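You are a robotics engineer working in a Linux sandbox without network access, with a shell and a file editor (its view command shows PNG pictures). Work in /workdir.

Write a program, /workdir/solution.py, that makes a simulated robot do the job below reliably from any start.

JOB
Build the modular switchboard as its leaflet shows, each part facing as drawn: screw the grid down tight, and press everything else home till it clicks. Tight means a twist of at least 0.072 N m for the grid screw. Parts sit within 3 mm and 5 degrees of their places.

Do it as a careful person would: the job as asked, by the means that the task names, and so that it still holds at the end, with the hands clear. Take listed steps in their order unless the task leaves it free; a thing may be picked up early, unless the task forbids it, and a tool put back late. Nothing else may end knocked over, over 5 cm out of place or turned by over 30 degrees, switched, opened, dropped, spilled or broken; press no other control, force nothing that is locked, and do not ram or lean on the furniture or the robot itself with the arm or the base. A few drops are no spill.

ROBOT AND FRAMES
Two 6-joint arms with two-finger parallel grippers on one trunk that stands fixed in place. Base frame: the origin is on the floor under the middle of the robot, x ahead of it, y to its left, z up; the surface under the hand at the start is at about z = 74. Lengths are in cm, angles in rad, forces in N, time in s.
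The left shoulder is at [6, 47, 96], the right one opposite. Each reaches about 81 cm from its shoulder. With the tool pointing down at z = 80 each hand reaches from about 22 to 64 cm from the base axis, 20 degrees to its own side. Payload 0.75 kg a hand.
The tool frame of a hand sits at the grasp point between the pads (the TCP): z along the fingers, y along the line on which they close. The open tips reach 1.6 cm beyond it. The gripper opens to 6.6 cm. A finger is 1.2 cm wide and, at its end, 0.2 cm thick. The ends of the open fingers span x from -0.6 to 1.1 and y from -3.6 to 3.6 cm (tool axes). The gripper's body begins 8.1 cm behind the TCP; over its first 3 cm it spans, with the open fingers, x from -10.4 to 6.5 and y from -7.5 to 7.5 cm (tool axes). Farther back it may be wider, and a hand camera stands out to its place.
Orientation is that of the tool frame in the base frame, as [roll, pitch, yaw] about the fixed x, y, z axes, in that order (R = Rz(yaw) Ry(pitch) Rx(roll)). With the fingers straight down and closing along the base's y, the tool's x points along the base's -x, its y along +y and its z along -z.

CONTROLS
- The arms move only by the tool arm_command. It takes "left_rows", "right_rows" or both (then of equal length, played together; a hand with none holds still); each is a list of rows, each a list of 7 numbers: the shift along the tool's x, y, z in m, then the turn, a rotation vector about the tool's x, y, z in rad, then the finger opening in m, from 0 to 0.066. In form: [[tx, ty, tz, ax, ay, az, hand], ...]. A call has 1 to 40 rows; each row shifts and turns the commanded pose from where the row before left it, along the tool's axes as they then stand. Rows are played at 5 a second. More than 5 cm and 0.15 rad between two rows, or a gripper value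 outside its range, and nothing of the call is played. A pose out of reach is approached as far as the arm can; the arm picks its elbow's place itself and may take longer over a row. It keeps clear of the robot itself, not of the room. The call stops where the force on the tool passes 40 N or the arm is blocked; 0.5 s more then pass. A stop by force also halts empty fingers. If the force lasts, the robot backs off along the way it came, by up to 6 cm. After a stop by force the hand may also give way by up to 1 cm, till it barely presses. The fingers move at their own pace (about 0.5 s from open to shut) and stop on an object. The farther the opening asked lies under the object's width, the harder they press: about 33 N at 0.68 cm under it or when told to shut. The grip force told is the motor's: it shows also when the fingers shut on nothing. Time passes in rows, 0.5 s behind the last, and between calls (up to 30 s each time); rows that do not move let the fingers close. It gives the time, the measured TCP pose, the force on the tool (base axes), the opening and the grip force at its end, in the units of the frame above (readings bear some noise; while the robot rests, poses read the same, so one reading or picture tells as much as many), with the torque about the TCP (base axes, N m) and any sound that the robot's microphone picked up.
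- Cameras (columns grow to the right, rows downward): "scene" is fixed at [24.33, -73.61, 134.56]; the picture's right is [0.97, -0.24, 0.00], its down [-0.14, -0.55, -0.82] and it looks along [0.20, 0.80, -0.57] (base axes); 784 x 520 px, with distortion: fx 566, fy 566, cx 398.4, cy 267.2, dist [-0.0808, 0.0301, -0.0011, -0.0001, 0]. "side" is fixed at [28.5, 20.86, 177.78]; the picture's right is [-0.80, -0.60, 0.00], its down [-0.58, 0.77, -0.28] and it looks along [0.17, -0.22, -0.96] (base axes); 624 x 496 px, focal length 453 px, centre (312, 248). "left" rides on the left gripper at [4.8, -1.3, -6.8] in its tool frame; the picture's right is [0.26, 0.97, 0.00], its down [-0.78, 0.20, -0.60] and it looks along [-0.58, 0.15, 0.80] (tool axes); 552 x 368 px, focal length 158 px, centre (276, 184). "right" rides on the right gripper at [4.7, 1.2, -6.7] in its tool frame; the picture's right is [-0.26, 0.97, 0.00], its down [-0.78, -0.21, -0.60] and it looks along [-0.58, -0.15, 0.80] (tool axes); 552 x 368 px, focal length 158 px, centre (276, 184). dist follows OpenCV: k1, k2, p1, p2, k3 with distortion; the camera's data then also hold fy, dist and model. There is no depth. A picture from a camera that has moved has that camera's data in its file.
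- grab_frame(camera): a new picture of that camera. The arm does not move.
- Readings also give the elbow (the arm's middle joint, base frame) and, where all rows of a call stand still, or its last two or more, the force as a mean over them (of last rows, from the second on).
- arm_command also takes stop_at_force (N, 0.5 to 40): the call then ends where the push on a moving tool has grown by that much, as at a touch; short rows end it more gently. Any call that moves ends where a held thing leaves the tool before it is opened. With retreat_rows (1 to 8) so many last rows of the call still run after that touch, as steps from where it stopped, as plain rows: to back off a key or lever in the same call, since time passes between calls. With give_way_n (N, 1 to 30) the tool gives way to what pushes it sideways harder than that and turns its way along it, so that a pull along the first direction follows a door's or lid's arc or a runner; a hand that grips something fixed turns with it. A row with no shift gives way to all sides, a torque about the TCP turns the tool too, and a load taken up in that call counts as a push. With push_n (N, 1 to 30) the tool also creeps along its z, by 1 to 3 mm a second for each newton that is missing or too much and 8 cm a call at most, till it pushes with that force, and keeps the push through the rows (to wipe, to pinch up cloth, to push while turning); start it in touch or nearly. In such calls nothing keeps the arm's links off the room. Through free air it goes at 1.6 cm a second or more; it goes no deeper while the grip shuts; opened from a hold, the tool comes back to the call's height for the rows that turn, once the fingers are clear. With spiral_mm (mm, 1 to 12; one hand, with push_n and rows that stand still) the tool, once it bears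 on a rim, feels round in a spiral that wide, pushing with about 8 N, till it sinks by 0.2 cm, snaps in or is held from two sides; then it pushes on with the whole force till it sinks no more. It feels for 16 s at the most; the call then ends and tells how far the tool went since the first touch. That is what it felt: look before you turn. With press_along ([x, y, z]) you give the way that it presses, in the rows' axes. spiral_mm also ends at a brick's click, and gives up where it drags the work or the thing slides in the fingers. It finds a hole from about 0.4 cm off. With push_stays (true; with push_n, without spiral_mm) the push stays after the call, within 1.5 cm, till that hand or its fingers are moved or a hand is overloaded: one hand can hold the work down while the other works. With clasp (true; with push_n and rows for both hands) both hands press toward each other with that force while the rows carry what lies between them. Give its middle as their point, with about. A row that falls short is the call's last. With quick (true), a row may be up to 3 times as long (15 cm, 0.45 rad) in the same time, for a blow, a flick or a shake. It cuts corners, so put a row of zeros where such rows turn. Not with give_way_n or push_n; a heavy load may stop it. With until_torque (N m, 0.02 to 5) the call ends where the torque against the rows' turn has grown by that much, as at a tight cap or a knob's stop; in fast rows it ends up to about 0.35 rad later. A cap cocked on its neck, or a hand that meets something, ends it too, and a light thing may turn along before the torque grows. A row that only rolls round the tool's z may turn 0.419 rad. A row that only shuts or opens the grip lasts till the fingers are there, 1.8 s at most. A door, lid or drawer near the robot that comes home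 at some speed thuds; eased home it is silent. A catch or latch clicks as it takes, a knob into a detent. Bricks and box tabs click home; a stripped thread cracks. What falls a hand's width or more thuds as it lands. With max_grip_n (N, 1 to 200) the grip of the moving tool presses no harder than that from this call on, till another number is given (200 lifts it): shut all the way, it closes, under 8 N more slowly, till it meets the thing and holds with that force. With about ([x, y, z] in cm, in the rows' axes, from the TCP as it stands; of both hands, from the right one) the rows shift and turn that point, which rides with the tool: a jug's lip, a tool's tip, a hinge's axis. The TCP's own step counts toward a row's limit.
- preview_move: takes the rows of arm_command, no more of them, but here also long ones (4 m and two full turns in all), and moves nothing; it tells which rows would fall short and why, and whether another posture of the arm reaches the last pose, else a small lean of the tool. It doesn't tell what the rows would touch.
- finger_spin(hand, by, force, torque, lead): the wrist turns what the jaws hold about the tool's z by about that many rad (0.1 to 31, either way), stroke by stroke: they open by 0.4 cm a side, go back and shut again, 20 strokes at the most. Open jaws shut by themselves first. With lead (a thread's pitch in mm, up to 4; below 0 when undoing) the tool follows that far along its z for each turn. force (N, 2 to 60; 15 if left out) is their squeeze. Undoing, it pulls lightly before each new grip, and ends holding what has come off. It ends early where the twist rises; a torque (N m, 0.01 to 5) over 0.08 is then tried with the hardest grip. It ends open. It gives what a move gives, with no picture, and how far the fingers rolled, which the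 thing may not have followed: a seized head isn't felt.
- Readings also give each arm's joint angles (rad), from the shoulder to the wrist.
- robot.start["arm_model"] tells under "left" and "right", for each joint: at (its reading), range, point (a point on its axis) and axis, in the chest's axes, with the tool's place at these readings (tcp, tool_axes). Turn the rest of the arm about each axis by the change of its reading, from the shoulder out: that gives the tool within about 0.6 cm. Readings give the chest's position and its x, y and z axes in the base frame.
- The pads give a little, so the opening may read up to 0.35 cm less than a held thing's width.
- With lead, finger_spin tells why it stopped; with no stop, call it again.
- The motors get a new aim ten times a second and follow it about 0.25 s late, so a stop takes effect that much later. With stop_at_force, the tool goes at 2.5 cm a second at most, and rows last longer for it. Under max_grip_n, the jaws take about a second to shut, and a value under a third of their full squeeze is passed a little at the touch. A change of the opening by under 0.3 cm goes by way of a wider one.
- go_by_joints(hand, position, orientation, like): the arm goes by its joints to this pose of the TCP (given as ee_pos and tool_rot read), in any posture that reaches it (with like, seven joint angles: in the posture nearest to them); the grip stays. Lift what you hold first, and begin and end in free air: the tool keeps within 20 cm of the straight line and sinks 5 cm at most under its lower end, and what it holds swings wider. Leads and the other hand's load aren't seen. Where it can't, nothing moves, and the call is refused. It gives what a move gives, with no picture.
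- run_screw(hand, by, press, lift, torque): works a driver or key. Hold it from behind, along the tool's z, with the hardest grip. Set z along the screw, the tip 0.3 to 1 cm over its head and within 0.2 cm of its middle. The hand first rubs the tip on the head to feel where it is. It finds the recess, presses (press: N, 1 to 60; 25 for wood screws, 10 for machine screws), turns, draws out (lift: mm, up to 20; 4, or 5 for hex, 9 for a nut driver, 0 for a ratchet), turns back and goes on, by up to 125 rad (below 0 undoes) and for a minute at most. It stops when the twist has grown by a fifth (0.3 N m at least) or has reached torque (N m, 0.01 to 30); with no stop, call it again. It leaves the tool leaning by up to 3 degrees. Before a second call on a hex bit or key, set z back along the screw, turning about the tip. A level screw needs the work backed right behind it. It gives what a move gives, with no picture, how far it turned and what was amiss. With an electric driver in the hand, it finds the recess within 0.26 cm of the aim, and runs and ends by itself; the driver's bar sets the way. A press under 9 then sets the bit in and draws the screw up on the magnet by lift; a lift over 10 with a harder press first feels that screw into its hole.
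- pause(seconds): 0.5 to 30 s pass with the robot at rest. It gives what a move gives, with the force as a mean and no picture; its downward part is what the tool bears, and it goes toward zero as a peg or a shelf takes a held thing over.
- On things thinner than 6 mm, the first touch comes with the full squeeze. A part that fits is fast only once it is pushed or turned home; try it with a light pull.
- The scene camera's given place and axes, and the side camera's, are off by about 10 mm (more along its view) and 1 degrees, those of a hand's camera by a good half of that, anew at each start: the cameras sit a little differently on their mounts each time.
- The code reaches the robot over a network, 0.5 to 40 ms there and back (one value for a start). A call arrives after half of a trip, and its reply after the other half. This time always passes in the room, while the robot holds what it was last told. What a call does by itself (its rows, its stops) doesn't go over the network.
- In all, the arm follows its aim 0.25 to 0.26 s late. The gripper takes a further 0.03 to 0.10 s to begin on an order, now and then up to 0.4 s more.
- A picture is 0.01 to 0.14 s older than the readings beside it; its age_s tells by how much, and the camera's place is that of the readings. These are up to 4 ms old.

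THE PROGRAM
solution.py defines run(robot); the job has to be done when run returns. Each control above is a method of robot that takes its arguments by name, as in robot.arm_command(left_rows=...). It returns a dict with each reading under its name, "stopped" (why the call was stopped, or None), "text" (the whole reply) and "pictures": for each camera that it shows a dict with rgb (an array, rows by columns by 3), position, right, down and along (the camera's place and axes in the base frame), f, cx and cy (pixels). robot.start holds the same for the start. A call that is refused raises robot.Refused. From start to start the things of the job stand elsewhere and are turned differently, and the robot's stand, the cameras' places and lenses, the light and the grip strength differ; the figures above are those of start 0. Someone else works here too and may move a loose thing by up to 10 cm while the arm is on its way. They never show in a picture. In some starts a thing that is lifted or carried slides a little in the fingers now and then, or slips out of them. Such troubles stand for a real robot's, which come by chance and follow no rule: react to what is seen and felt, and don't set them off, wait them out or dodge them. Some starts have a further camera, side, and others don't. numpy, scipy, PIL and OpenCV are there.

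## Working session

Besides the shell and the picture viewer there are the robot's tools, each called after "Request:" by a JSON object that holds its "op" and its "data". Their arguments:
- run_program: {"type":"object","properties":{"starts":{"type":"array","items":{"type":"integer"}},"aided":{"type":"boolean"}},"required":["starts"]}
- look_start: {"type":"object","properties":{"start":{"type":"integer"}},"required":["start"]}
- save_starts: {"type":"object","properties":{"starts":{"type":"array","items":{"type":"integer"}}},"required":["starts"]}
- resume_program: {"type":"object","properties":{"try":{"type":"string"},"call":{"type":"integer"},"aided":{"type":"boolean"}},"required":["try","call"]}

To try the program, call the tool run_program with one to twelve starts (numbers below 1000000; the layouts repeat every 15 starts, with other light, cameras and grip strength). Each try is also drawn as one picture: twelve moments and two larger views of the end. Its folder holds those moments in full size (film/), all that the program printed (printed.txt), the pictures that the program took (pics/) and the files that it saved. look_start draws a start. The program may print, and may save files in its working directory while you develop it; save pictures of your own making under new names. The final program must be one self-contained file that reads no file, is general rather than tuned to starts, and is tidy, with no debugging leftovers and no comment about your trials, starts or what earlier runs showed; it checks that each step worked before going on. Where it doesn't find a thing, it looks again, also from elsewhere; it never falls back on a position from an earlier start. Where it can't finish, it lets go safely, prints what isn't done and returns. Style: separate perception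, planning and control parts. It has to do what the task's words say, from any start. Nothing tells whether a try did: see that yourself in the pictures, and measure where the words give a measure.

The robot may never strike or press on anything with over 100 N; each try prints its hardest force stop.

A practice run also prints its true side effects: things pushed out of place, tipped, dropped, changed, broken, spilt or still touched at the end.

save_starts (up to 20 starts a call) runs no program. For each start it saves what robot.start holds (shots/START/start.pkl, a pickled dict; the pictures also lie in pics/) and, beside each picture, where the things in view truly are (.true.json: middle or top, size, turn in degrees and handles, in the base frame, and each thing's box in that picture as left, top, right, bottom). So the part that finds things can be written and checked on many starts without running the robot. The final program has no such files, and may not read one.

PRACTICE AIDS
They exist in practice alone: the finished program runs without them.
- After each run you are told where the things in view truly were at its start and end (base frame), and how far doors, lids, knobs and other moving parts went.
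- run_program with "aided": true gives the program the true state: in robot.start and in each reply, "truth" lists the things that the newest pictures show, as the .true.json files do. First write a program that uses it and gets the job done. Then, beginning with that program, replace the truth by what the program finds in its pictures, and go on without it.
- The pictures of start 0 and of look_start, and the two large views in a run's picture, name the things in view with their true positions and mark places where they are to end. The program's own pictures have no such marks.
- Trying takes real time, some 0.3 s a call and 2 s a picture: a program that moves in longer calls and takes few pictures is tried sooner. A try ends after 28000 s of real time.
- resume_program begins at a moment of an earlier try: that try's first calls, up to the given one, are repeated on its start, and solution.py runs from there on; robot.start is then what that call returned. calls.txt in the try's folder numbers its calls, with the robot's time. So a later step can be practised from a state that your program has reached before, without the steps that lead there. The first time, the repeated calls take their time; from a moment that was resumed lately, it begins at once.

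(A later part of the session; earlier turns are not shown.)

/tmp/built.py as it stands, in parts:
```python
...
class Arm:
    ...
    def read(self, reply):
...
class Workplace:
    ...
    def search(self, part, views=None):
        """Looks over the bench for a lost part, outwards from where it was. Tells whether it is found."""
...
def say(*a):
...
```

```bash
cd /workdir && cat src/b_models.py; sed -n 270,277p src/f_job.py
```

```text
# ======================================================================================
# Models: the shapes of the kit, the bench and the hand, and what the leaflet asks for
# ======================================================================================


class Shape:
    """A rigid body: the edges that show in a picture, and the blocks and upright drums that fill it."""

    def __init__(self, edges=(), solids=()):
        self.edges = np.array(edges, float).reshape(-1, 2, 3)
        self.solids = np.array(solids, float).reshape(-1, 7)
        self.centres, self.halves, self.round = self.solids[:, :3], self.solids[:, 3:6], self.solids[:, 6] > 0
        self.radius = length(abs(self.centres) + self.halves).max(initial=0)
        self.low = (self.centres - self.halves).min(0, initial=np.inf)
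        self.high = (self.centres + self.halves).max(0, initial=-np.inf)

    @property
    def middle(self):
        return (self.low + self.high) / 2

    def distance(self, points):
        """From each point to the body; below zero inside it."""
        offsets = points[..., None, :] - self.centres
        gaps = abs(offsets) - self.halves
        gaps[..., self.round, 0] = length(offsets[..., self.round, :2]) - self.halves[self.round, 0]
        gaps[..., self.round, 1] = -np.inf
        return (length(np.maximum(gaps, 0)) + np.minimum(gaps.max(-1), 0)).min(-1, initial=np.inf)

    def meets(self, eye, points, margin):
        """After which fraction of the way from the eye to each point a ray meets the body, grown by the margin."""
        start, halves = eye - self.centres, np.maximum(self.halves + margin, 0.005)
        rays = (points - eye)[:, None] + 1e-9
        enter = (-np.sign(rays) * halves - start) / rays
        leave = (np.sign(rays) * halves - start) / rays
        if self.round.any():
            flat, origin = rays[..., :2], start[self.round, :2]
            nearest = -(flat * origin).sum(-1) / (flat ** 2).sum(-1)
            inside = halves[self.round, 0] ** 2 - ((origin + nearest[..., None] * flat) ** 2).sum(-1)
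            chord = np.sign(inside) * np.sqrt(abs(inside)) / length(flat)
            enter[:, self.round, 0], leave[:, self.round, 0] = nearest - chord, nearest + chord
        enter, leave = enter.max(-1), leave.min(-1)
        return np.where((enter < leave) & (leave > 0), enter, np.inf).min(-1, initial=np.inf)

    def hides(self, eye, points):
        return self.meets(eye, points, -0.03) < 0.999

    def grown(self, margin):
        return Shape(solids=self.solids + margin * np.array([0, 0, 0, 1, 1, 1, 0]))

    def corners(self):
        return lattice(*zip(self.low, self.high))

    def surface(self):
        """Points on the block that bounds the body."""
        return lattice(*(np.linspace(a, b, int((b - a) / 2) + 2) for a, b in zip(self.low, self.high)))

    def outline(self, eye):
        """The edges, with the sides of the drums as they are seen from the eye."""
        centres, halves = self.centres[self.round], self.halves[self.round]
        towards = (eye - centres) * [1, 1, 0]
        sine = np.minimum(halves[:, :1] / np.maximum(length(towards), 1e-6)[:, None], 1)
        lines = [self.edges]
        for side in (-1, 1):
            normal = unit(towards) * sine + side * np.cross(Z, unit(towards)) * np.sqrt(1 - sine ** 2)
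            middle = centres + halves[:, :1] * normal
            lines.append(np.stack([middle - halves * Z, middle + halves * Z], 1))
        return np.concatenate(lines)


def loop(corners):
    return list(zip(corners, np.roll(corners, -1, axis=0)))


def rectangle(half_x, half_y, z, x=0.0, y=0.0):
    return loop([(x + i * half_x, y + j * half_y, z) for i, j in ((-1, -1), (1, -1), (1, 1), (-1, 1))])


def circle(radius, z, x=0.0, y=0.0):
    angles = np.linspace(0, 2 * np.pi, 12 if radius < 0.8 else 24, endpoint=False)
    radius /= np.cos(angles[1] / 2)
    return loop([(x + radius * np.cos(a), y + radius * np.sin(a), z) for a in angles])


def frame(half_x, half_y, foot, top):
    """All twelve edges of a block."""
    posts = [((x, y, foot), (x, y, top)) for x in (-half_x, half_x) for y in (-half_y, half_y)]
    return rectangle(half_x, half_y, foot) + rectangle(half_x, half_y, top) + posts


def block(half_x, half_y, foot, top, x=0.0, y=0.0):
    return [(x, y, (foot + top) / 2, half_x, half_y, (top - foot) / 2, 0)]


def drum(radius, foot, top, x=0.0, y=0.0):
    return [(x, y, (foot + top) / 2, radius, radius, (top - foot) / 2, 1)]


def span(xs, ys, zs):
    return block(np.ptp(xs) / 2, np.ptp(ys) / 2, *zs, np.mean(xs), np.mean(ys))


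def both(make):
    return make(-1) + make(1)


@dataclass(eq=False)
class Thing:
    shape: Shape
    pose: np.ndarray = field(default_factory=shift)

    def distance(self, points):
        return self.shape.distance(apply(inverse(self.pose), points))

    def meets(self, eye, points, margin=0.0):
        back = inverse(self.pose)
        return self.shape.meets(apply(back, eye), apply(back, points), margin)

    @property
    def middle(self):
        return apply(self.pose, self.shape.middle)


MAT_HEIGHT = 75.2
MAT_X, MAT_Y = (-12.0, 20.18), (-40.56, 39.55)
TABLE_Z, TABLE_FRONT = -1.2, -15.18
BOX_X, BOX_Y, BOX_TOP = 8.0, 11.25, 5.0
INNER_X, INNER_Y, FLOOR = 7.13, 10.38, 0.66
LEDGE_Y, LEDGE_TOP = 7.64, 4.1
BAR_X, PEG_Y, SCREW_Y, ROW_X, PITCH = 3.0, 2.8, 9.0, 3.35, 2.25

BOX = Shape(
    rectangle(BOX_X, BOX_Y, BOX_TOP) + rectangle(INNER_X, INNER_Y, BOX_TOP) + rectangle(INNER_X, LEDGE_Y, FLOOR)
    + rectangle(INNER_X, LEDGE_Y, LEDGE_TOP)[::2] + both(lambda s: rectangle(0.6, 2.0, FLOOR, s * BAR_X)),
    block(BOX_X, BOX_Y, 0, FLOOR)
    + both(lambda s: span((s * INNER_X, s * BOX_X), (-BOX_Y, BOX_Y), (0, BOX_TOP))
           + span((-BOX_X, BOX_X), (s * INNER_Y, s * BOX_Y), (0, BOX_TOP))
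           + span((-INNER_X, INNER_X), (s * LEDGE_Y, s * INNER_Y), (0, LEDGE_TOP))))

RIM = Shape(rectangle(BOX_X - 0.02, BOX_Y - 0.01, BOX_TOP - 0.013))  # the outline of the box's rounded top edge

BENCH = Shape(
    [((MAT_X[0], MAT_Y[0], 0), (MAT_X[0], MAT_Y[1], 0)), ((MAT_X[1], MAT_Y[0], 0), (MAT_X[1], -10, 0)),
     ((TABLE_FRONT, -60, TABLE_Z), (TABLE_FRONT, 40, TABLE_Z))] + [((MAT_X[0], y, 0), (17, y, 0)) for y in MAT_Y],
    span(MAT_X, MAT_Y, (TABLE_Z, 0)) + span((TABLE_FRONT, 28), (-90, 43), (-5, TABLE_Z)))

RACK_TOP, HOLDER_FLOOR = 2.2, 0.5
CHOCKS = both(lambda s: block(0.65, 4.6, 0, 0.9, 8.65 * s) + block(4.1, 0.65, 0, 0.9, 0, 11.9 * s))
RACK_PLACES = [(-4, 27, RACK_TOP), (11.6, 27, RACK_TOP)]
RACKS = both(lambda s: sum((block(5.8, 1.0, 0, z, x, y + 8.5 * s) for x, y, z in RACK_PLACES), []))
DRIVER_REST = sum((block(0.3, 0.6, 0, 0.8, x, y) for x in (13.4, 17.2) for y in (-6.5, 8.07)), [])
HOLDER = block(1.0, 3.0, 0, HOLDER_FLOOR, 15.7, -30.4) + both(lambda s: block(0.3, 3.0, 0, 1.3, 15.7 + 0.7 * s, -30.4))
FITTINGS = Shape(solids=CHOCKS + RACKS + DRIVER_REST + HOLDER)

ROOM = Shape(solids=span((MAT_X[1], 22), (-90, 43), (0, 2)) + span((21, 28), (-90, 43), (0, 4.5))
             + span((27, 35), (-120, 90), (0, 90)) + span((-12, 20), (-62, -42.6), (TABLE_Z, 1.3))
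             + span((-12, 20), (-100, -62), (0, 8)) + span((20, 28), (-100, -55), (0, 36))
             + sum((span((20.9 + 0.6 * step, 28), (-21, 21), (4, 9 + 5 * step)) for step in range(6)), []))
CLUTTER = Shape(solids=span((TABLE_FRONT, MAT_X[1]), (-42, 42), (0, 4.5)))  # where any loose part may stand
STAND = Shape(solids=span((-30, 18.5), (-62, 62), (60, 83.5)))

WIDEST = 6.6
FINGERTIP = np.array([0.34, 0.0, 1.63])
PAD = FINGERTIP - 0.5 * Z
FINGER_SECTIONS = np.array([  # z, x from, x to, y from and y to beyond the half opening; tool axes
    [1.63, -0.14, 0.82, 0.0, 0.18], [-2.0, -1.44, 1.55, 0.36, 1.77], [-2.8, -1.72, 1.72, 0.44, 2.5],
    [-3.5, -2.0, 1.9, 0.5, 3.0], [-4.5, -2.33, 2.06, 0.6, 3.1], [-6.0, -2.4, 2.1, 0.7, 3.0],
    [-8.1, -2.4, 2.1, 0.7, 3.0]])


def finger_corners(opening):
    """Corners by finger and cross-section, in tool axes."""
    return np.array([[[(x, side * (opening / 2 + y), z) for x in (x0, x1) for y in (y0, y1)]
                      for z, x0, x1, y0, y1 in FINGER_SECTIONS] for side in (-1, 1)])


def finger_edges(opening, eye):
    """The straight edges that outline the fingers for a camera at the eye, in tool axes."""
    edges = []
    for side, corners in zip((-1, 1), finger_corners(opening)):
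        edges.append((corners[0, 3], corners[1, 3]))
        if opening / 2 - side * eye[1] > 0.9:
            edges += [(corners[0, 0], corners[4, 0]), (corners[0, 0], corners[0, 2])]
    return edges


def finger_sections(heights):
    return np.array([np.interp(-heights, -FINGER_SECTIONS[:, 0], column) for column in FINGER_SECTIONS.T])


def finger_distance(points, opening):
    """From points in tool axes to the nearer finger; below zero inside it."""
    _, x0, x1, y0, y1 = finger_sections(points[..., 2])
    x, y = points[..., 0], abs(points[..., 1]) - opening / 2
    gaps = np.stack([np.maximum(x0 - x, x - x1), np.maximum(y0 - y, y - y1), points[..., 2] - FINGERTIP[2]], -1)
    return length(np.maximum(gaps, 0)) + np.minimum(gaps.max(-1), 0)


def hand_points(opening, mount):
    """Points on the hand's surface in tool axes, and the room that each should have to spare."""
    sections = finger_sections(np.array([1.63, 1.2, 0.7, 0.1, -0.6, -1.3, -2.0, -2.8, -3.5, -4.5, -6.0])).T
    points = [lattice(np.linspace(x0, x1, 3), side * (opening / 2 + np.array([y0, y1])), [z])
              for z, x0, x1, y0, y1 in sections for side in (-1, 1)]
    points += [lattice([-2.7, 0, 3], np.linspace(-1, 1, 7) * max(5.3, opening / 2 + 4.2), [-8.1, -11]),
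               lattice([-3.5, 3.5], [-3.5, 3.5], [-15, -19, -23]),
               lattice([-10.4, -8, -6], [-2.3, 0, 2.3], [-9.5, -13.5]),
               mount[:3, 3] + lattice([-0.6, 0.6, 1.8], [-1.2, 0, 1.2], [0.5, -2])]
    points = np.concatenate(points)
    return points, np.interp(-points[:, 2], [-1, 4.5, 8], [0, 0.08, 0.7])


# Colours of level faces, as logarithms against the mat (lightness, red over blue, green over both), and their leeway.
WHITE = (0.95, 0.48, 0.00, 0.18, 0.09, 0.04)
CREAM = (0.83, 0.70, 0.05, 0.20, 0.10, 0.04)
SLATE = (0.79, 0.37, 0.00, 0.25, 0.10, 0.04)
STEEL = (0.50, 0.48, 0.00, 0.55, 0.14, 0.04)
GREY = (0.47, 0.45, 0.00, 0.27, 0.09, 0.04)
BLACK = (-0.35, 0.40, 0.00, 0.40, 0.20, 0.06)
CRIMSON = (0.05, 1.50, -0.44, 0.50, 0.60, 0.20)
ORANGE = (0.15, 2.10, 0.25, 0.40, 0.70, 0.25)
YELLOW = (0.74, 1.60, 0.47, 0.30, 0.45, 0.20)
BRASS = (0.30, 1.30, 0.25, 0.50, 0.50, 0.16)
GREEN = (-0.10, 0.44, 0.50, 0.30, 0.20, 0.18)
LIME = (0.42, 0.45, 0.41, 0.35, 0.20, 0.18)
RUBBER = (0.00, 0.53, 0.00, 0.45, 0.20, 0.06)
BLUE = (0.08, -0.30, -0.09, 0.35, 0.25, 0.05)


def patches(colour, points, normal=Z):
    return [(*point, *normal, *colour) for point in points]


def coat(colour, half_x, half_y, z):
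    """Patches on the four upright faces of a block."""
    return both(lambda s: patches(colour, [(s * half_x, 0.7 * half_y, z)], s * X)
                + patches(colour, [(0, s * half_y, z)], s * Y))


@dataclass(eq=False)
class Kind:
    """A kind of part. Its frame lies in the middle of its foot and is the work frame's way round when built in."""
    name: str
    shape: Shape
    patches: list  # spots whose colours tell it from other kinds: point, normal, colour
    grips: list  # the point between the pads, the line on which they close, the width there
    outlines: int  # in how many turns about its z it has the same outline
    symmetry: int  # in how many of them it is the same altogether

    @property
    def plate(self):
        return self.shape.high[0] > 6

    def turns(self, count):
        return [turn(2 * np.pi * i / count * Z) for i in range(count)]


class Part(Thing):
    def __init__(self, kind, pose):
        super().__init__(kind.shape, pose)
        self.kind = kind
        self.evidence = 0.0  # the log odds that it faces this way and not the other, where only a small sign tells
        self.inspected = False

    @property
    def exposed(self):
        """Whether it is small and stands outside the box, where a touch would topple it."""
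        return self.shape.radius < 6 and (abs(self.pose[:2, 3]) > [BOX_X, BOX_Y]).any()


CAP_FOOT, CAP_TOP, ROUND = 2.3, 3.5, 12


def module(name, slots, colour, marks, edges=(), solids=(), symmetry=1):
    cap, body = slots * PITCH / 2 - 0.015, slots * PITCH / 2 - 0.215
    shape = Shape([*frame(1.92, body, 0, CAP_FOOT), *frame(2.25, cap, CAP_FOOT, CAP_TOP), *edges],
                  [*block(1.92, body, 0, CAP_FOOT), *block(2.25, cap, CAP_FOOT, CAP_TOP), *solids])
    spots = marks + coat(colour, 2.25, cap, 2.9) + coat(BLACK, 1.92, body, 0.8) + patches(BLACK, [(0, 0, 0)], -Z)
    grips = [((0, 0, z), line, width) for z in (3.0, 3.4, 2.6) for line, width in ((X, 4.5), (Y, 2 * cap))]
    return Kind(name, shape, spots, grips, 2 * slots, symmetry)


def switch(name, colour):
    plate = block(1.92, 0.9, CAP_TOP, 3.63) + block(0.6, 0.9, CAP_TOP, 3.75, 1.3) + block(0.3, 0.9, CAP_TOP, 3.83, 1.6)
    marks = patches(WHITE, [(-0.9, 0, 3.63)]) + patches(colour, [(0.3, 0, 3.65), (1.1, 0, 3.75)])
    return module(name, 1, colour, marks, solids=plate)


def bar(name, colour):
    shape = Shape(frame(0.9, 3.5, 0, 1) + frame(0.39, 2.07, 1, 1.35) + both(lambda s: circle(0.27, 1, 0, s * PEG_Y)),
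                  block(0.9, 3.5, 0, 1) + block(0.39, 2.07, 1, 1.35))
    spots = (patches(colour, lattice([-0.6, 0.6], [-2.45, 2.45], [1])) + coat(colour, 0.9, 3.5, 0.5)
             + patches(BRASS, lattice([0], [-1, 0, 1], [1.35])) + patches(colour, lattice([0], [-2, -1, 0, 1, 2], [0]), -Z))
    grips = [((0, y, 0.8), X, 1.8) for y in (0, -2.2, 2.2)] + [((0, y, 0.5), Z, 1.0) for y in (-3, 3)]
    return Kind(name, shape, spots, grips, 2, 2)


def ring(radius, z, angles=(0, 90, 180, 270)):
    return [(radius * np.cos(angle * DEG), radius * np.sin(angle * DEG), z) for angle in angles]


def all_round(height, width):
    return [((0, 0, height), line, width) for line in ring(1, 0, range(0, 180, 30))]


FAN_DOTS = ring(1.76, CAP_TOP, (-120, -60, 0))
SOCKET_HOLES = [(1.16, 0, CAP_TOP), (-0.75, 0.96, CAP_TOP), (-0.75, -0.96, CAP_TOP)]
ROCKER = switch("white rocker switch", WHITE)
RED, BELL = switch("red power switch", CRIMSON), switch("grey bell push", GREY)
BLANK = module("cream blank", 1, CREAM, patches(CREAM, lattice([-1.2, 0, 1.2], [0], [CAP_TOP])), symmetry=2)
AMBER = module("amber indicator", 1, WHITE,
               patches(ORANGE, ring(0.6, 3.6, (0, 180))) + patches(WHITE, ring(1.8, CAP_TOP, (0, 180))), symmetry=2)
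FAN = module("fan regulator", 2, WHITE, patches(BLUE, FAN_DOTS[:2]) + patches(WHITE, SOCKET_HOLES),
             sum((circle(r, z, x, y) for r, (x, y, z) in zip((0.26, 0.22, 0.18), FAN_DOTS)), []), drum(0.3, CAP_TOP, 4.5))
SOCKET = module("socket", 2, WHITE, patches(BLACK, SOCKET_HOLES) + patches(WHITE, ring(1.2, CAP_TOP, (60, -60))),
                sum((circle(r, z, x, y) for r, (x, y, z) in zip((0.39, 0.31, 0.31), SOCKET_HOLES)), []))
BLUE_BAR, GREEN_BAR = bar("blue neutral bar", BLUE), bar("green earth bar", GREEN)
SCREW = Kind("grid screw",
             Shape(circle(0.43, 1.8) + circle(0.25, 1.8) + circle(0.43, 1.4) + circle(0.2, 0),
                   drum(0.43, 1.4, 1.8) + drum(0.2, 0, 1.4)),
             patches(STEEL, ring(0.3, 1.8)) + coat(STEEL, 0.14, 0.18, 0.7), all_round(1.7, 0.9), ROUND, ROUND)
SCREW_LYING = shift(y=0.9, z=0.2) @ turn(80.6 * DEG * X)
KNOB = Kind("regulator knob", Shape(circle(1.35, 0) + circle(1.33, 1.35) + circle(0.94, 1.48), drum(1.35, 0, 1.35)),
            patches(STEEL, ring(0.5, 1.48)) + patches(BLACK, ring(1.17, 1.35)) + patches(BLACK, ring(0.8, 0), -Z),
            all_round(0.95, 2.7), ROUND, ROUND)
HANDLE = 15.5  # from the screwdriver's tip to where the fingers hold it
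DRIVER = Kind("screwdriver", Shape(
    circle(0.25, 1.55) + circle(1.25, 12.75) + circle(1.6, 18.75),
    drum(0.25, 0.4, 10.3) + drum(1.26, 10.7, 12.75) + drum(1.45, 13.4, 14.2) + drum(1.6, 14.8, 19.4)
    + block(0.05, 0.05, 0, 0.4) + block(0.85, 0.85, 10.3, 20.4)),
    [patch for spoke in ring(1, 0, range(0, 360, 45)) for colour, radius, z in ((LIME, 1.26, 12), (RUBBER, 1.6, 17))
     for patch in patches(colour, [radius * np.array(spoke) + z * Z], spoke)], [], ROUND, ROUND)
DRIVER_LYING = shift(z=1.45) @ turn(-87 * DEG * X) @ shift(z=-HANDLE)
DRIVER_RESTING = shift(15.3, HANDLE - 9.7) @ DRIVER_LYING
ROWS = {ROW_X: [AMBER, ROCKER, ROCKER, ROCKER, FAN], -ROW_X: [RED, SOCKET, BLANK, ROCKER, BELL]}
MODULES = sum(ROWS.values(), [])


def slots():
    """Each module's kind, the middle of its slot in the grid and half the slot's width."""
    for x, kinds in ROWS.items():
        y = 3 * PITCH
        for kind in kinds:
            half = round(2 * kind.shape.high[1] / PITCH) * PITCH / 2
            yield kind, x, y - half, half - 0.135
            y -= 2 * half


SLOT_EDGES = sum((rectangle(2.0, half, 0.5, x, y) for _, x, y, half in slots()), [])
GRID = Kind("module grid", Shape(
    rectangle(7.01, 10.28, 0.5) + both(lambda s: circle(0.24, 0.5, 0, s * SCREW_Y)) + SLOT_EDGES,
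    block(1.35, 10.26, 0, 0.5) + both(lambda s: span((s * 5.35, s * 7), (-10.26, 10.26), (0, 0.5))
                                      + span((-7, 7), (s * 6.615, s * 10.26), (0, 0.5)))
    + sum((block(2.1, 0.135, 0, 0.5, x, y + half + 0.135) for _, x, y, half in slots() if y < 5), [])),
    patches(SLATE, lattice([-4, 4], [-8.5, 8.5], [0.5])) + patches(YELLOW, [(0, 0, 0.5)]),
    [((0, PITCH / 2, 0.1), X, 2.7), ((0, -PITCH / 2, 0.1), X, 2.7)], 2, 1)
COVER = Kind("cover plate", Shape(
    frame(8.2, 11.6, 0, 0.7) + both(lambda s: rectangle(2.31, 6.81, 0.7, s * ROW_X)),
    block(1.04, 11.6, 0, 0.7) + both(lambda s: span((s * 5.66, s * 8.2), (-11.6, 11.6), (0, 0.7))
                                     + span((-8.2, 8.2), (s * 6.81, s * 11.6), (0, 0.7)))),
    patches(WHITE, lattice([-7, 0, 7], [-9, 0, 9], [0.7])), [((0, 0, 0.8), X, 2.08)], 2, 2)


def lying_poses(kind):
    """The ways in which a part can rest on a level plane, other than upright."""
    if kind in (SCREW, DRIVER):
        return [SCREW_LYING if kind is SCREW else DRIVER_LYING]
    poses = []
    for rotation in (np.pi * X, np.pi / 2 * X, np.pi / 2 * Y)[:2 + (kind.outlines == 2)]:
        corners = apply(turn(rotation), kind.shape.edges.reshape(-1, 3))
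        middle = (corners.min(0) + corners.max(0)) / 2
        poses.append(shift(-middle[0], -middle[1], -corners[:, 2].min()) @ turn(rotation))
    return poses


@dataclass(eq=False)
class Seat:
    """The place of one part in the switchboard."""
    kind: Kind
    pose: np.ndarray
    entry: float  # how high over its seat the part meets the rim that guides it
    release: float  # how high over its seat the fingers may let it go
    force: float  # what it takes to make it click, in N; zero where nothing clicks
    part: Part = None
    turned: float = 0.0  # how far the fingers have spun a screw
    done: bool = False


GRID_TOP, MODULE_FOOT, SCREW_FOOT = 4.6, 2.4, 3.2
FACE = MODULE_FOOT + CAP_TOP
FULL_ROWS = Shape(  # all ten modules together, without the hairlines between like colours
    both(lambda s: rectangle(2.25, 6.735, FACE, s * ROW_X))
    + [((-ROW_X - 2.25, i * PITCH, FACE), (-ROW_X + 2.25, i * PITCH, FACE)) for i in (-2, -1, 0, 2)]
    + sum((circle(0.26 - 0.04 * i, FACE, ROW_X + x, y - 2 * PITCH) for i, (x, y, _) in enumerate(FAN_DOTS)), []),
    both(lambda s: block(2.25, 6.735, GRID_TOP, FACE, s * ROW_X)))


def leaflet():
    """The seats in the order of the leaflet's steps."""
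    return [Seat(BLUE_BAR, shift(BAR_X, 0, FLOOR), 0.8, 0.1, 10),
            Seat(GREEN_BAR, shift(-BAR_X, 0, FLOOR), 0.8, 0.1, 10),
            Seat(GRID, shift(z=LEDGE_TOP), BOX_TOP - LEDGE_TOP, 0, 0),
            *(Seat(SCREW, shift(0, y, SCREW_FOOT), GRID_TOP - SCREW_FOOT, 0.45, 0) for y in (-SCREW_Y, SCREW_Y)),
            *(Seat(kind, shift(x, y, MODULE_FOOT), GRID_TOP - MODULE_FOOT, 0.15, 7) for kind, x, y, _ in slots()),
            Seat(COVER, shift(z=BOX_TOP), FACE - BOX_TOP, 0.62, 10),
            Seat(KNOB, shift(ROW_X, -2 * PITCH, FACE), 1.0, 0.2, 7)]
    def grid_play(self):
        """How the grid is shifted and turned in the box."""
        return shift(*self.grid.pose[:2, 3]) @ turn(yaw_of(self.grid.pose) * Z) if self.grid else shift()

    def landmarks(self, without):
        parts = [part for part in self.built if part is not without]
        modules = [part for part in parts if part.kind in MODULES]
        if len(modules) == len(MODULES):
```

```bash
cd /workdir && cat dev/harness.py; cat dev/build.py; cat dev/sum.sh dev/l.sh
```

```text
import pickle as _pk, time as _time, traceback as _tb, json as _json, glob as _glob, os as _os
np.set_printoptions(precision=2,suppress=True,linewidth=220)
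_LOG=[];_SAY=[None];OPT={}
def say(*a):
    if a and isinstance(a[0],str) and a[0]=='FAILURE':
        OPT['fails']=OPT.get('fails',99)-1
        if OPT['fails']<0: say('LAST FAILURE',a[1]);raise SystemError('too many failures')
    a=[round(float(x),2) if isinstance(x,(float,np.floating)) else x for x in a]
    s=' '.join(' '.join(map(str,a)).replace('[ ','[').split())
    if _SAY[0] is None: print(f'[{len(_LOG)}]',s)
    elif _SAY[0]:
        with open(_SAY[0],'a') as f: print(f'[{len(_LOG)}]',s,file=f)
def pp(T): return 'None' if T is None else f'{T[:3,3]} y{np.degrees(yaw_of(T)):.1f} t{np.degrees(tilt_of(T)):.1f}'
def dd(d): return '<'+' '.join(f'{v*100:.0f}' for v in d[:3])+'|'+' '.join(f'{v:.1f}' for v in np.degrees(d[3:]))+'>'
def report(arm,tag,goal=None):
    r=arm.reply
    extra=[l.replace('; the commanded pose is now the measured one','')[:130] for l in r['text'].split('\n') if not l.startswith(('left_','right_','chest','clock','truth','stops so')) and 'joints allow' not in l]
    if _SAY[0] and 'torque grew' not in str(extra): say(tag,'w',arm.width,*extra)
class Recorder:
    def __init__(s,robot): s.robot=robot;s.start=robot.start;s.Refused=robot.Refused;s.f=open('log.pkl','wb');_pk.dump(('start',{},dict(robot.start)),s.f);s.truth=robot.start.get('truth');s.last=robot.start;s.moved=0
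    def __getattr__(s,name):
        def call(**kw):
            key=next((k for k in kw if k.endswith('_rows')),None);drop=name=='arm_command' and OPT.get('armed') and len(kw[key])>7
            if drop:
                rows=[list(x) for x in kw[key]];k=int(OPT['dice'].integers(0,len(rows)-2));w=OPT.pop('armed')
                for x in rows[k:]: x[6]=min(w+1.2,6.6)/100
                kw[key]=rows[:k+4]+[[0]*6+[rows[-1][6]]]*3;say('DROP at row',k,'of',len(rows))
            try:
                r=getattr(s.robot,name)(**kw)
                if drop: r=dict(r,stopped='dev drop')
            except s.robot.Refused as e:
                _LOG.append(name);_pk.dump((name,kw,str(e)),s.f);say('REFUSED',name,str(e)[:150]);raise
            q=dict(r)
            if q.get('pictures'): q['pictures']={k:dict(v,rgb=cv2.imencode('.png',np.asarray(v['rgb'],np.uint8))[1]) for k,v in q['pictures'].items()}
            if r.get('truth'): s.truth=r['truth']
            _LOG.append(name);_pk.dump((name,kw,q),s.f);s.f.flush()
            if name!='grab_frame': s.last=r;s.moved=len(_LOG)
            if s.last['clock']>OPT.get('clock',1e9): raise SystemError('time is up')
            return r
        return call
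class _P(_pk.Pickler):
    def persistent_id(s,o):
        if isinstance(o,Recorder): return 'robot'
        if isinstance(o,(Kind,Shape)):
            for k,v in globals().items():
                if v is o: return k
                if isinstance(v,Kind) and v.shape is o: return k+'.shape'
        if isinstance(o,type) and globals().get(o.__name__) is o and o is not Rotation: return o.__name__
    def reducer_override(s,o):
        if type(o) in (Job,Builder,Arm,Linkage,Calibration,Thing,Part,Seat,Fit,Picture): return (object.__new__,(type(o),),o.__dict__)
        return NotImplemented
class _Q(_P):
    def persistent_id(s,o):
        if isinstance(o,(Fit,Picture)) or any(o is x for x in s.drop): return 'none'
        return _P.persistent_id(s,o)
def snap(tag,J,x=None):
    if not _SAY[0] and 'snapfile' not in OPT: return
    import io;b=io.BytesIO();q=_Q(b);q.drop=[a.calibration.views for a in J.arms]+[a.reply for a in J.arms];q.dump((J,x))
    with open(OPT.get('snapfile','snaps.pkl'),'ab') as f: _pk.dump((J.arms[0].robot.__dict__.get('i',len(_LOG)),tag,b.getvalue()),f)
def keep(tag,x,P,J):
    if _SAY[0]:
        Q=[dict(p.__dict__,rgb=cv2.imencode('.png',np.uint8(np.clip(p.rgb+.5,0,255)))[1],fingers=cv2.imencode('.png',np.uint8(p.fingers))[1]) for p in P]
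        with open(f'{tag}{len(_LOG)}.pkl','wb') as f: _P(f).dump((x,Q,J,J.arms[0].robot.truth))
def kept(f):
    x,Q,J,T=load_state(f,None);P=[]
    for q in Q: p=object.__new__(Picture);p.__dict__.update(q,rgb=np.float32(cv2.imdecode(q['rgb'],1)),fingers=cv2.imdecode(q['fingers'],0)>0);P.append(p)
    return x,P,J,T
Linkage.posture=1
def load_state(f,robot):
    u=_pk.Unpickler(open(f,'rb'));u.persistent_load=lambda k:robot if k=='robot' else eval(k);return u.load()
def checkpoint(J):
    i=J.progress
    if 'n' not in OPT: OPT['n']=start_number(J.arms[0].robot) if isinstance(OPT.get('skip'),dict) else None
    sk=OPT.get('skip',())
    if i in (sk.get(OPT['n'],()) if isinstance(sk,dict) else sk): return False
    say('SEAT',i,J.steps()[i][0],'call',J.arms[0].robot.moved,'t',J.arms[0].robot.last['clock'])
    with open(f'state{i}.pkl','wb') as f: _P(f).dump(J)
    if i>=OPT.get('until',99): raise SystemError('until')
    return True
def screws_truth(J,new=False):
    R=J.arms[0].robot
    if not R.truth or (new and not OPT.get('watch')): return ''
    if new: J.arm.picture();snap('obs',J,J.arms[0].tool@J.arms[0].load.pose)
    return [(t['yaw'],t['centre'][2]) for t in R.truth if t['name']=='grid screw' and t['centre'][2]>78]
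def start_number(robot):
    for f in _glob.glob('/workdir/shots/*/pics/*scene.json'):
        if length(np.subtract(_json.load(open(f))['position'],robot.start['pictures']['scene']['position']))<.02: return int(f.split('/')[3])
def restored(robot):
    if robot.start['clock']>1:
        J=load_state('/workdir/runs/'+OPT['state'],robot);J.__class__=Job
        if 'keep_out' not in J.__dict__:
            J.keep_out=[];J.driver_home=shift(15.25,5.8)@DRIVER_LYING;J.loose.append(Part(DRIVER,J.driver_home));n=sum(s.done for s in J.seats);J.progress=n+1+3*(n>5)
        J.__dict__.setdefault('dice',np.random.default_rng(0));J.sounds=collections.Counter()
        for a in J.arms: a.read(robot.start);a.on_reply=J.heed;a.way=a.q[None]
        for s,t in zip(J.seats,leaflet()): s.entry,s.release,s.force,s.pose=t.entry,t.release,t.force,t.pose
        J.lost=[];J.progress=OPT.get('progress',J.progress)
        return J
_take=Builder.take
def _take_and_drop(J,part,carry):
    _take(J,part,carry);OPT.setdefault('dice',np.random.default_rng(int(abs(J.arms[0].robot.start['pictures']['scene']['position'][0])*1000)+OPT.get('seed',0)))
    if OPT['dice'].random()<OPT.get('drop',0) and part.kind not in OPT.setdefault('dropped',[]): OPT['armed']=J.arm.width;OPT['dropped'].append(part.kind)
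Builder.take=_take_and_drop
_run=globals().get('run')
def run(robot):
    _SAY[0]='say.txt';t=_time.time();c=_time.process_time();R=Recorder(robot)
    try: globals().get('experiment',_run)(R)
    except SystemError as e: say(e)
    except Exception: say(_tb.format_exc());print(_tb.format_exc()[-400:])
    say('END clock',R.last['clock'],'real',_time.time()-t,'cpu',_time.process_time()-c,'MB',__import__('resource').getrusage(0).ru_maxrss//1000)
import sys,glob,re
def build(extra=None,final=False):
    parts=[open(f).read().rstrip('\n')+'\n' for f in sorted(glob.glob('/workdir/src/[a-z]_*.py'))]
    s='\n\n'.join(parts)
    if final: s=''.join(l.replace('  #final','') for l in s.splitlines(True) if '#dbg' not in l)
    else:
        s=''.join(l for l in s.splitlines(True) if '#final' not in l)
        s+='\n\n'+open('/workdir/dev/harness.py').read()
        for e in extra or []: s+='\n\n'+(f'OPT.update({e})' if '=' in e else open(e).read())
    return s
if __name__=='__main__':
    a=sys.argv[1:]
    s=build(final=True) if a==['final'] else build(a)
    compile(s,'solution.py','exec');open('/workdir/solution.py','w').write(s);print(len(s.splitlines()),'lines')
r=${1:-$(ls /workdir/runs | tail -1 | cut -c1-3)}
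for d in /workdir/runs/${r}_*; do echo "== $(basename $d) $(grep SEAT $d/say.txt | awk '{printf "%s@%d ",$3,$NF}')"; grep -E "${2:-FAILURE|END|Error|heard: [^s]|left the|REFUSED|blocked}" $d/say.txt | cut -c1-${3:-170}; done
# sh dev/l.sh RUN from to [width]
awk -F'[][]' -v a=$2 -v b=$3 '$2>=a && $2<=b' /workdir/runs/$1/say.txt | grep -v " look " | sed 's/ \[[^]]*\] y[-0-9.]* t[0-9.]* hold/ hold/' | cut -c1-${4:-170}
```

```bash
cd /workdir && cat > /tmp/a.py <<'E'
import re,glob
for d in sorted(glob.glob('runs/057_*')+glob.glob('runs/064_*')):
    L=open(d+'/say.txt').read().split('\n');i=0
    while i<len(L):
        if 'PLAN grid screw' in L[i]:
            m=re.search(r'(left|right) ([\d.]+) (True|\[)',L[i]); t=re.findall(r'y([-\d.]+) t([\d.]+)',L[i]); o=[];j=i+1
            while j<len(L) and not re.search('PLAN|SEAT|pull',L[j]):
                if ' lower ' in L[j]:
                    k=re.search(r'lower ([\d.]+) <(\S+) (\S+) (\S+)\|',L[j]); o.append(f'{k[1]}:{k[4]}')
                if 'FAILURE' in L[j]: o.append('F:'+L[j].split('FAILURE')[1][-22:]);break
                j+=1
            print(d[5:8],d.split('start')[1],L[i].split()[0],m[1][0],m[2],'F' if m[3]=='True' else 'R',t[-2],t[-1],' '.join(o[:6]),'...%d'%len(o) if len(o)>6 else '', o[-1] if len(o)>6 else '')
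        i+=1
E
python3 - < /tmp/a.py | sed "s/'//g; s/\.0)/)/g" | awk '{c[$1$2]++; if (c[$1$2]<=4) print}' | cut -c1-170
```

```text
057 45 [373] r 3.38 F (-90.0, 12) (30.0, 12) 0.8:92 0.3:88 0.9:143 0.8:87 0.3:46  
057 45 [527] l 8.3 F (-30.0, 36) (-60.0, 36) 0.8:136 0.9:133 0.8:102 0.3:84 0.3:47  
057 48 [282] r 3.05 F (-120.0, 12) (60.0, 12) 0.8:84 0.3:49  
057 48 [397] r 9.33 F (60.0, 42) (60.0, 42) 0.8:71 0.3:49  
057 50 [251] r 3.06 F (-0.0, 12) (60.0, 12) 0.8:93 0.3:92 0.9:141 0.8:85 0.3:52  
057 50 [376] r 10.39 F (60.0, 42) (60.0, 42) 0.8:67 0.3:56  
057 52 [253] l 3.22 F (-90.0, 12) (-90.0, 12) 0.8:77 0.3:39  
057 52 [373] r 15.38 R (-0.0, 12) (-0.0, 12)   
057 52 [395] l 2.86 F (-30.0, 12) (-90.0, 12) 0.8:82 0.3:40  
057 53 [260] r 5.8 F (30.0, 24) (30.0, 24) 0.8:68 0.3:66  
057 53 [381] r 13.68 F (30.0, 42) (60.0, 42) F:ew is not where it was  
057 54 [239] r 3.05 F (60.0, 12) (60.0, 12) 0.8:120 0.9:116 0.8:75 0.3:46  
057 54 [383] r 15.04 F (0.0, 36) (60.0, 36) 0.8:98 0.3:53  
057 56 [380] l 3.05 F (-90.0, 12) (-60.0, 12) 0.8:67 0.3:44  
057 56 [491] l 8.59 F (-60.0, 36) (-0.0, 36) F:shifted in the fingers  
057 56 [522] l 3.03 F (-60.0, 12) (-0.0, 12) F:ew is not where it was  
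057 57 [255] r 3.63 F (30.0, 12) (60.0, 12) 0.8:91 0.3:84 0.9:138 0.8:135 0.8:132 0.8:103 ...7 0.3:42
057 57 [437] r 14.54 R (30.0, 12) (30.0, 12)   
057 57 [459] l 3.14 F (-60.0, 12) (60.0, 12) F:shifted in the fingers  
057 57 [491] l 3.04 F (90.0, 12) (-150.0, 12) 0.8:86 0.3:82 0.9:131 0.8:132 0.8:124 0.8:85 ...9 0.3:53
057 58 [233] r 3.05 F (30.0, 12) (60.0, 12) 0.8:72 0.3:49  
057 58 [370] r 11.36 F (90.0, 42) (60.0, 42) 0.8:131 0.9:118 0.8:142 0.8:141 0.8:142 0.8:136 ...9 F:was stopped on its way
057 59 [256] r 3.05 F (60.0, 12) (60.0, 12) 0.8:64 0.3:46  
057 59 [362] r 30.22 R (30.0, 18) (30.0, 18)   
057 59 [382] l 3.75 F (-0.0, 12) (-0.0, 12) 0.8:81 0.3:55  
064 60 [356] r 3.37 F (30.0, 12) (30.0, 12) 0.85:89 0.35:85 0.9:127 0.85:75 0.35:48  
064 60 [524] l 7.87 F (-30.0, 36) (-90.0, 36) 0.85:87 0.35:55  
064 61 [243] r 3.05 F (-180.0, 12) (-30.0, 12) 0.85:80 0.35:59  
064 61 [372] r 6.99 F (60.0, 30) (60.0, 30) 0.85:85 0.35:53  
064 62 [262] r 6.04 F (60.0, 24) (60.0, 24) 0.85:91 0.35:75 0.9:129 0.85:132 0.81:91 0.35:77 ...15 0.35:61
064 62 [446] l 23.32 F (0.0, 42) (-0.0, 42) F:ew is not where it was  
064 62 [1066] r 18.53 F (-99.0, 53.1) (-150.0, 54) F:ew is not where it was  
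064 63 [255] r 3.05 F (150.0, 12) (60.0, 12) 0.85:78 0.35:50  
064 63 [383] r 9.41 F (60.0, 42) (60.0, 42) 0.85:96 0.35:72 0.9:138 0.85:117 0.66:135 0.66:137 ...20 0.15:67Traceback (most recent call last):
  File "<stdin>", line 9, in <module>
TypeError: 'NoneType' object is not subscriptable
```

```bash
cd /workdir && grep -n "^def \|^class \|^    def " src/c_perception.py | tr '\n' ';' | sed 's/    def //g; s/def //g' | cut -c1-3500; echo; sed -n '/^def locate_held/,/^def [a-k,m-z]/p' src/c_perception.py | head -60
```

```text
8:class Picture:;11:__init__(self, shot, joints, opening, mount, camera):;24:eye(self):;28:tool(self):;31:project(self, points):;35:shows(self, points):;42:colours(self, pixels):;48:tones(self, points):;52:mat_tone(self):;60:blocked(self, points, things, margin=-0.03):;71:class Fit:;79:share(self):;83:score(self):;87:edge_points(picture, thing, others, spacing=6.0):;103:nearest_edges(picture, pixels, normals, reach):;117:fit_edges(sights, pose, covariance, reaches, others=()):;149:class Calibration:;156:__init__(self, linkage, given_mount):;165:mount(self):;169:base(self):;173:error(self, q):;176:tool(self, q):;179:joints(self, tools):;184:camera(self, q):;192:learn_mount(self, mount, information):;199:learn_view(self, q, camera, information):;215:revise(self, pictures, things):;228:doubt(self, q):;234:locate(pictures, thing, covariance, reaches, others=()):;239:locate_camera(sights, covariance, reaches, others=()):;247:hunt_camera(picture, covariance, things, others=()):;267:place_camera(picture, covariance, things, others, load):;283:find_mount(pictures):;305:find_box(picture):;332:colour_miss(pictures, part, others):;352:rocker_evidence(pictures, part, others):;367:arrow_evidence(pictures, part, others):;383:edge_field(pictures, low, high, height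, things):;406:top_outline(shape, pose):;422:outline_matches(field, points, ways, sector, count):;442:nearest_pictures(pictures, thing, count):;448:examine(pictures, kind, pose, others, habit=0.0):;475:recognise(pictures, part, others):;487:overlap(part, others):;493:can_rest(part, things):;500:find_parts(pictures, kinds, areas, things):;523:ground_under(points, things):;530:rested(kind, pose, things):;543:strange_edges(picture, things, width):;556:evidence_in_space(pictures, points, cell, colours, things):;576:tumbles(kind, step):;585:guess_fallen(pictures, kind, around, reach, things):;622:find_fallen(pictures, kind, around, reach, things):;639:specks(picture, points, window):;646:match_screw(pictures, point, things):;672:find_screws(pictures, around, reach, things):;689:locate_held(picture, shape, holds):;697:fitted(hold, play, reaches):;702:moved(xs, zs, pitches):;706:merit(fit):;720:trace_blade(picture, background, pose, reach):;750:locate_driver(sights, reach):;

def locate_held(picture, shape, holds):
    """Fits the pose, in the tool's frame, of the part between the fingers.

    It is near one of the given holds, unless it has slid or swung. Gives the fit and the hold to expect from now on.
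    """
    tool, tiny = picture.tool, shape.high[0] < 0.5
    axes = np.kron(np.eye(2), tool[:3, :3]) @ lever(holds[0][:3, 3] - PAD)

    def fitted(hold, play, reaches):
        covariance = axes @ spread(play, 0.04, play, 0.07 if tiny else 0.02, 0.3 * play, 0.02) @ axes.T
        fit = locate([picture], Thing(shape, tool @ hold), covariance, reaches)
        return replace(fit, pose=inverse(tool) @ fit.pose)

    def moved(xs, zs, pitches):
        return [fitted(shift(*PAD + [x, 0, z]) @ turn(pitch * Y) @ shift(*-PAD) @ hold, 0.16, reaches)
                for x, z, pitch in lattice(xs, zs, pitches)]

    def merit(fit):
        odds = 0.25 * abs(difference(fit.pose, hold)[4]) - (fit is still) * (0.08 if tiny else 0.025)
        return fit.contrast / max(fit.sought, still.sought, 1) - odds

    reaches = (6, 4, 3, 2) if shape.radius > 3 else (3, 2)
    sways = [shift(*PAD) @ turn(angle * X) @ shift(*-PAD) for angle in ((0, -0.1, 0.1) if tiny else (0,))]
    still, hold = max(((fitted(sway @ hold, 0.08, reaches), hold) for hold in holds for sway in sways),
                      key=lambda pair: pair[0].score)
    best = max([still, *moved(np.linspace(-0.6, 0.6, 5), [0, 0.3] if tiny else [-0.3, 0, 0.3, 0.6], [0])], key=merit)
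    if best.share < (0.55 if tiny else 0.85):
        best = max([best, *moved([-0.4, 0, 0.4], [0, 0.4], np.array([-2, -1, 1, 2]) * min(0.2, 0.8 / shape.radius))], key=merit)
    return best, (hold if best is still and shape.radius < 3 else best.pose)


def trace_blade(picture, background, pose, reach):
```

```bash
cd /workdir && sed -i 's/lower (\[\\d.\]+)/lower ([-\\d.]+)/; s/glob.glob(.runs\/057_\*.)+//' /tmp/a.py && python3 - < /tmp/a.py | sed "s/'//g; s/\.0)/)/g" | awk '{c[$1$2]++; if (c[$1$2]<=3 && $2>63) print}' | cut -c1-170; sh dev/l.sh 064_start60 356 420 150
```

```text
064 66 [248] r 3.18 F (0.0, 12) (-0.0, 12) 0.85:87 0.35:84 0.9:150 0.85:121 0.7:76 0.35:69 ...21 0.35:109
064 67 [260] l 3.21 F (-90.0, 12) (-90.0, 12) 0.85:82 0.35:42  
064 67 [398] r 15.11 R (0.0, 12) (-0.0, 12) F:herwise than it seemed  
064 67 [422] r 17.49 R (0.0, 0.1) (-0.0, 0)   
064 68 [264] r 5.79 F (30.0, 24) (30.0, 24) 0.85:79 0.35:53  
064 68 [413] r 13.41 F (-0.0, 48) (60.0, 48) 0.85:122 0.9:139 0.85:113 0.35:70 0.19:51 0.0:54 ...13 0.35:53
064 70 [246] r 3.05 F (-60.0, 12) (-60.0, 12) 0.85:78 0.35:43  
064 70 [363] r 10.13 F (-180.0, 18) (60.0, 18) 0.85:117 0.9:127 0.85:97 0.35:82 0.31:77 0.26:75 ...24 F:s not sit in its place
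064 70 [1136] l 34.84 R (-146.9, 22.8) (-120.0, 42) F:ew is not where it was  
064 71 [373] l 3.05 F (-90.0, 12) (-60.0, 12) 0.85:78 0.35:46  
064 71 [507] l 8.86 F (-60.0, 36) (-0.0, 36) 0.85:122 0.9:119 0.85:136 0.85:127 0.76:118 0.67:104 ...9 F:s not sit in its place
064 72 [257] r 3.6 F (180.0, 12) (60.0, 12) 0.85:90 0.35:81 0.9:141 0.85:137 0.85:128 0.77:132 ...21 F:s not sit in its place
064 72 [441] r 3.63 F (30.0, 12) (60.0, 12) 0.85:143 0.9:138 0.85:141 0.85:142 0.85:144 0.85:140 ...44 0.11:62
064 72 [734] l 3.2 F (-90.0, 12) (-60.0, 12) 0.85:87 0.35:70 0.9:145 0.85:77 0.35:69 0.18:85 ...14 0.35:45
[356] offset [(244, 244), (124, 241), (92, 239)] <10 -4 5|0.1 0.3 -0.0>
[356] SEAT 4 fit the grid screw call 355 t 612.8
[356] PLAN grid screw [ 0.75 -26.61 0. ] y0.0 t0.0 right 3.37 True tool [ 0.84 -26.56 2.88] y30.0 t12.0 [0.08 -8.95 6.53] y30.0 t12.0
[361] confirm grid screw 0.99 <6 -5 -1|-0.0 -0.1 0.0> 0.0
[364] confirm grid screw 1.04 <-2 2 -1|-0.1 -0.1 0.0> 0.0
[366] at <2 -7 2|-0.1 -0.2 -0.2> [7.1 3.3 -2.7]
[369] held 37 45 <2 4 2|-1.6 -0.4 0.0> w 0.78
[373] align 2.4 0.47 <-17 12 189|2.3 1.2 0.0> box 331 352 hold 36 45 <-1 4 -2|-1.2 -0.0 0.0> 0.09
[375] align 2.4 0.08 <-8 1 6|0.1 0.4 0.0> box 265 279 hold 36 45 <-1 4 -2|-1.2 -0.0 0.0> 0.09
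[376] align 1.82 0.16 <-6 4 62|0.1 0.3 0.0> box 273 282 hold 36 45 <-1 4 -2|-1.2 -0.0 0.0> 0.09
[380] align 1.82 0.05 <-2 5 -5|0.1 0.0 0.0> box 263 277 hold 36 45 <-1 4 -2|-1.2 -0.0 0.0> 0.09
[381] lower 0.85 <3 -1 89|-0.0 -0.2 -0.2> [-0.3 0.9 2.4]
[382] lower 0.35 <22 3 85|0.3 -0.5 0.1> [-4.8 -4.8 7.3]
[387] align 2.4 0.45 <-18 4 180|2.5 0.9 0.0> box 304 345 hold 35 45 <-0 0 -0|-0.1 -0.0 -0.8> 0.08
[389] align 2.4 0.13 <-13 1 12|0.1 -0.0 -0.0> box 250 285 hold 35 45 <-0 0 -0|-0.1 -0.0 -0.8> 0.08
[391] lower 0.9 <22 4 127|0.1 -0.3 -0.4> [1.4 1.4 6.7]
[393] align 1.82 0.82 <82 2 3|0.0 -0.1 0.0> box 231 271 hold 35 45 <-0 0 -0|-0.1 -0.0 -0.8> -0.05
[395] align 1.82 0.08 <8 2 -2|0.0 -0.2 0.0> box 239 274 hold 35 45 <-0 0 -0|-0.1 -0.0 -0.8> -0.05
[400] align 1.82 0.12 <-11 -12 -23|-0.1 0.3 -0.0> box 228 266 hold 35 45 <-0 0 -0|-0.1 -0.0 -0.8> -0.05
[405] lower 0.85 <-3 3 75|-0.1 0.1 0.3> [-0.5 -0.6 2.2]
[406] lower 0.35 <1 1 48|-0.0 -0.2 -0.1> [6.3 6.6 3.6]
[418] stroke [0.15 0.04 0.31] 0 False w 0.0 0.0 0.0 [(-163.0, 79.8)]
```

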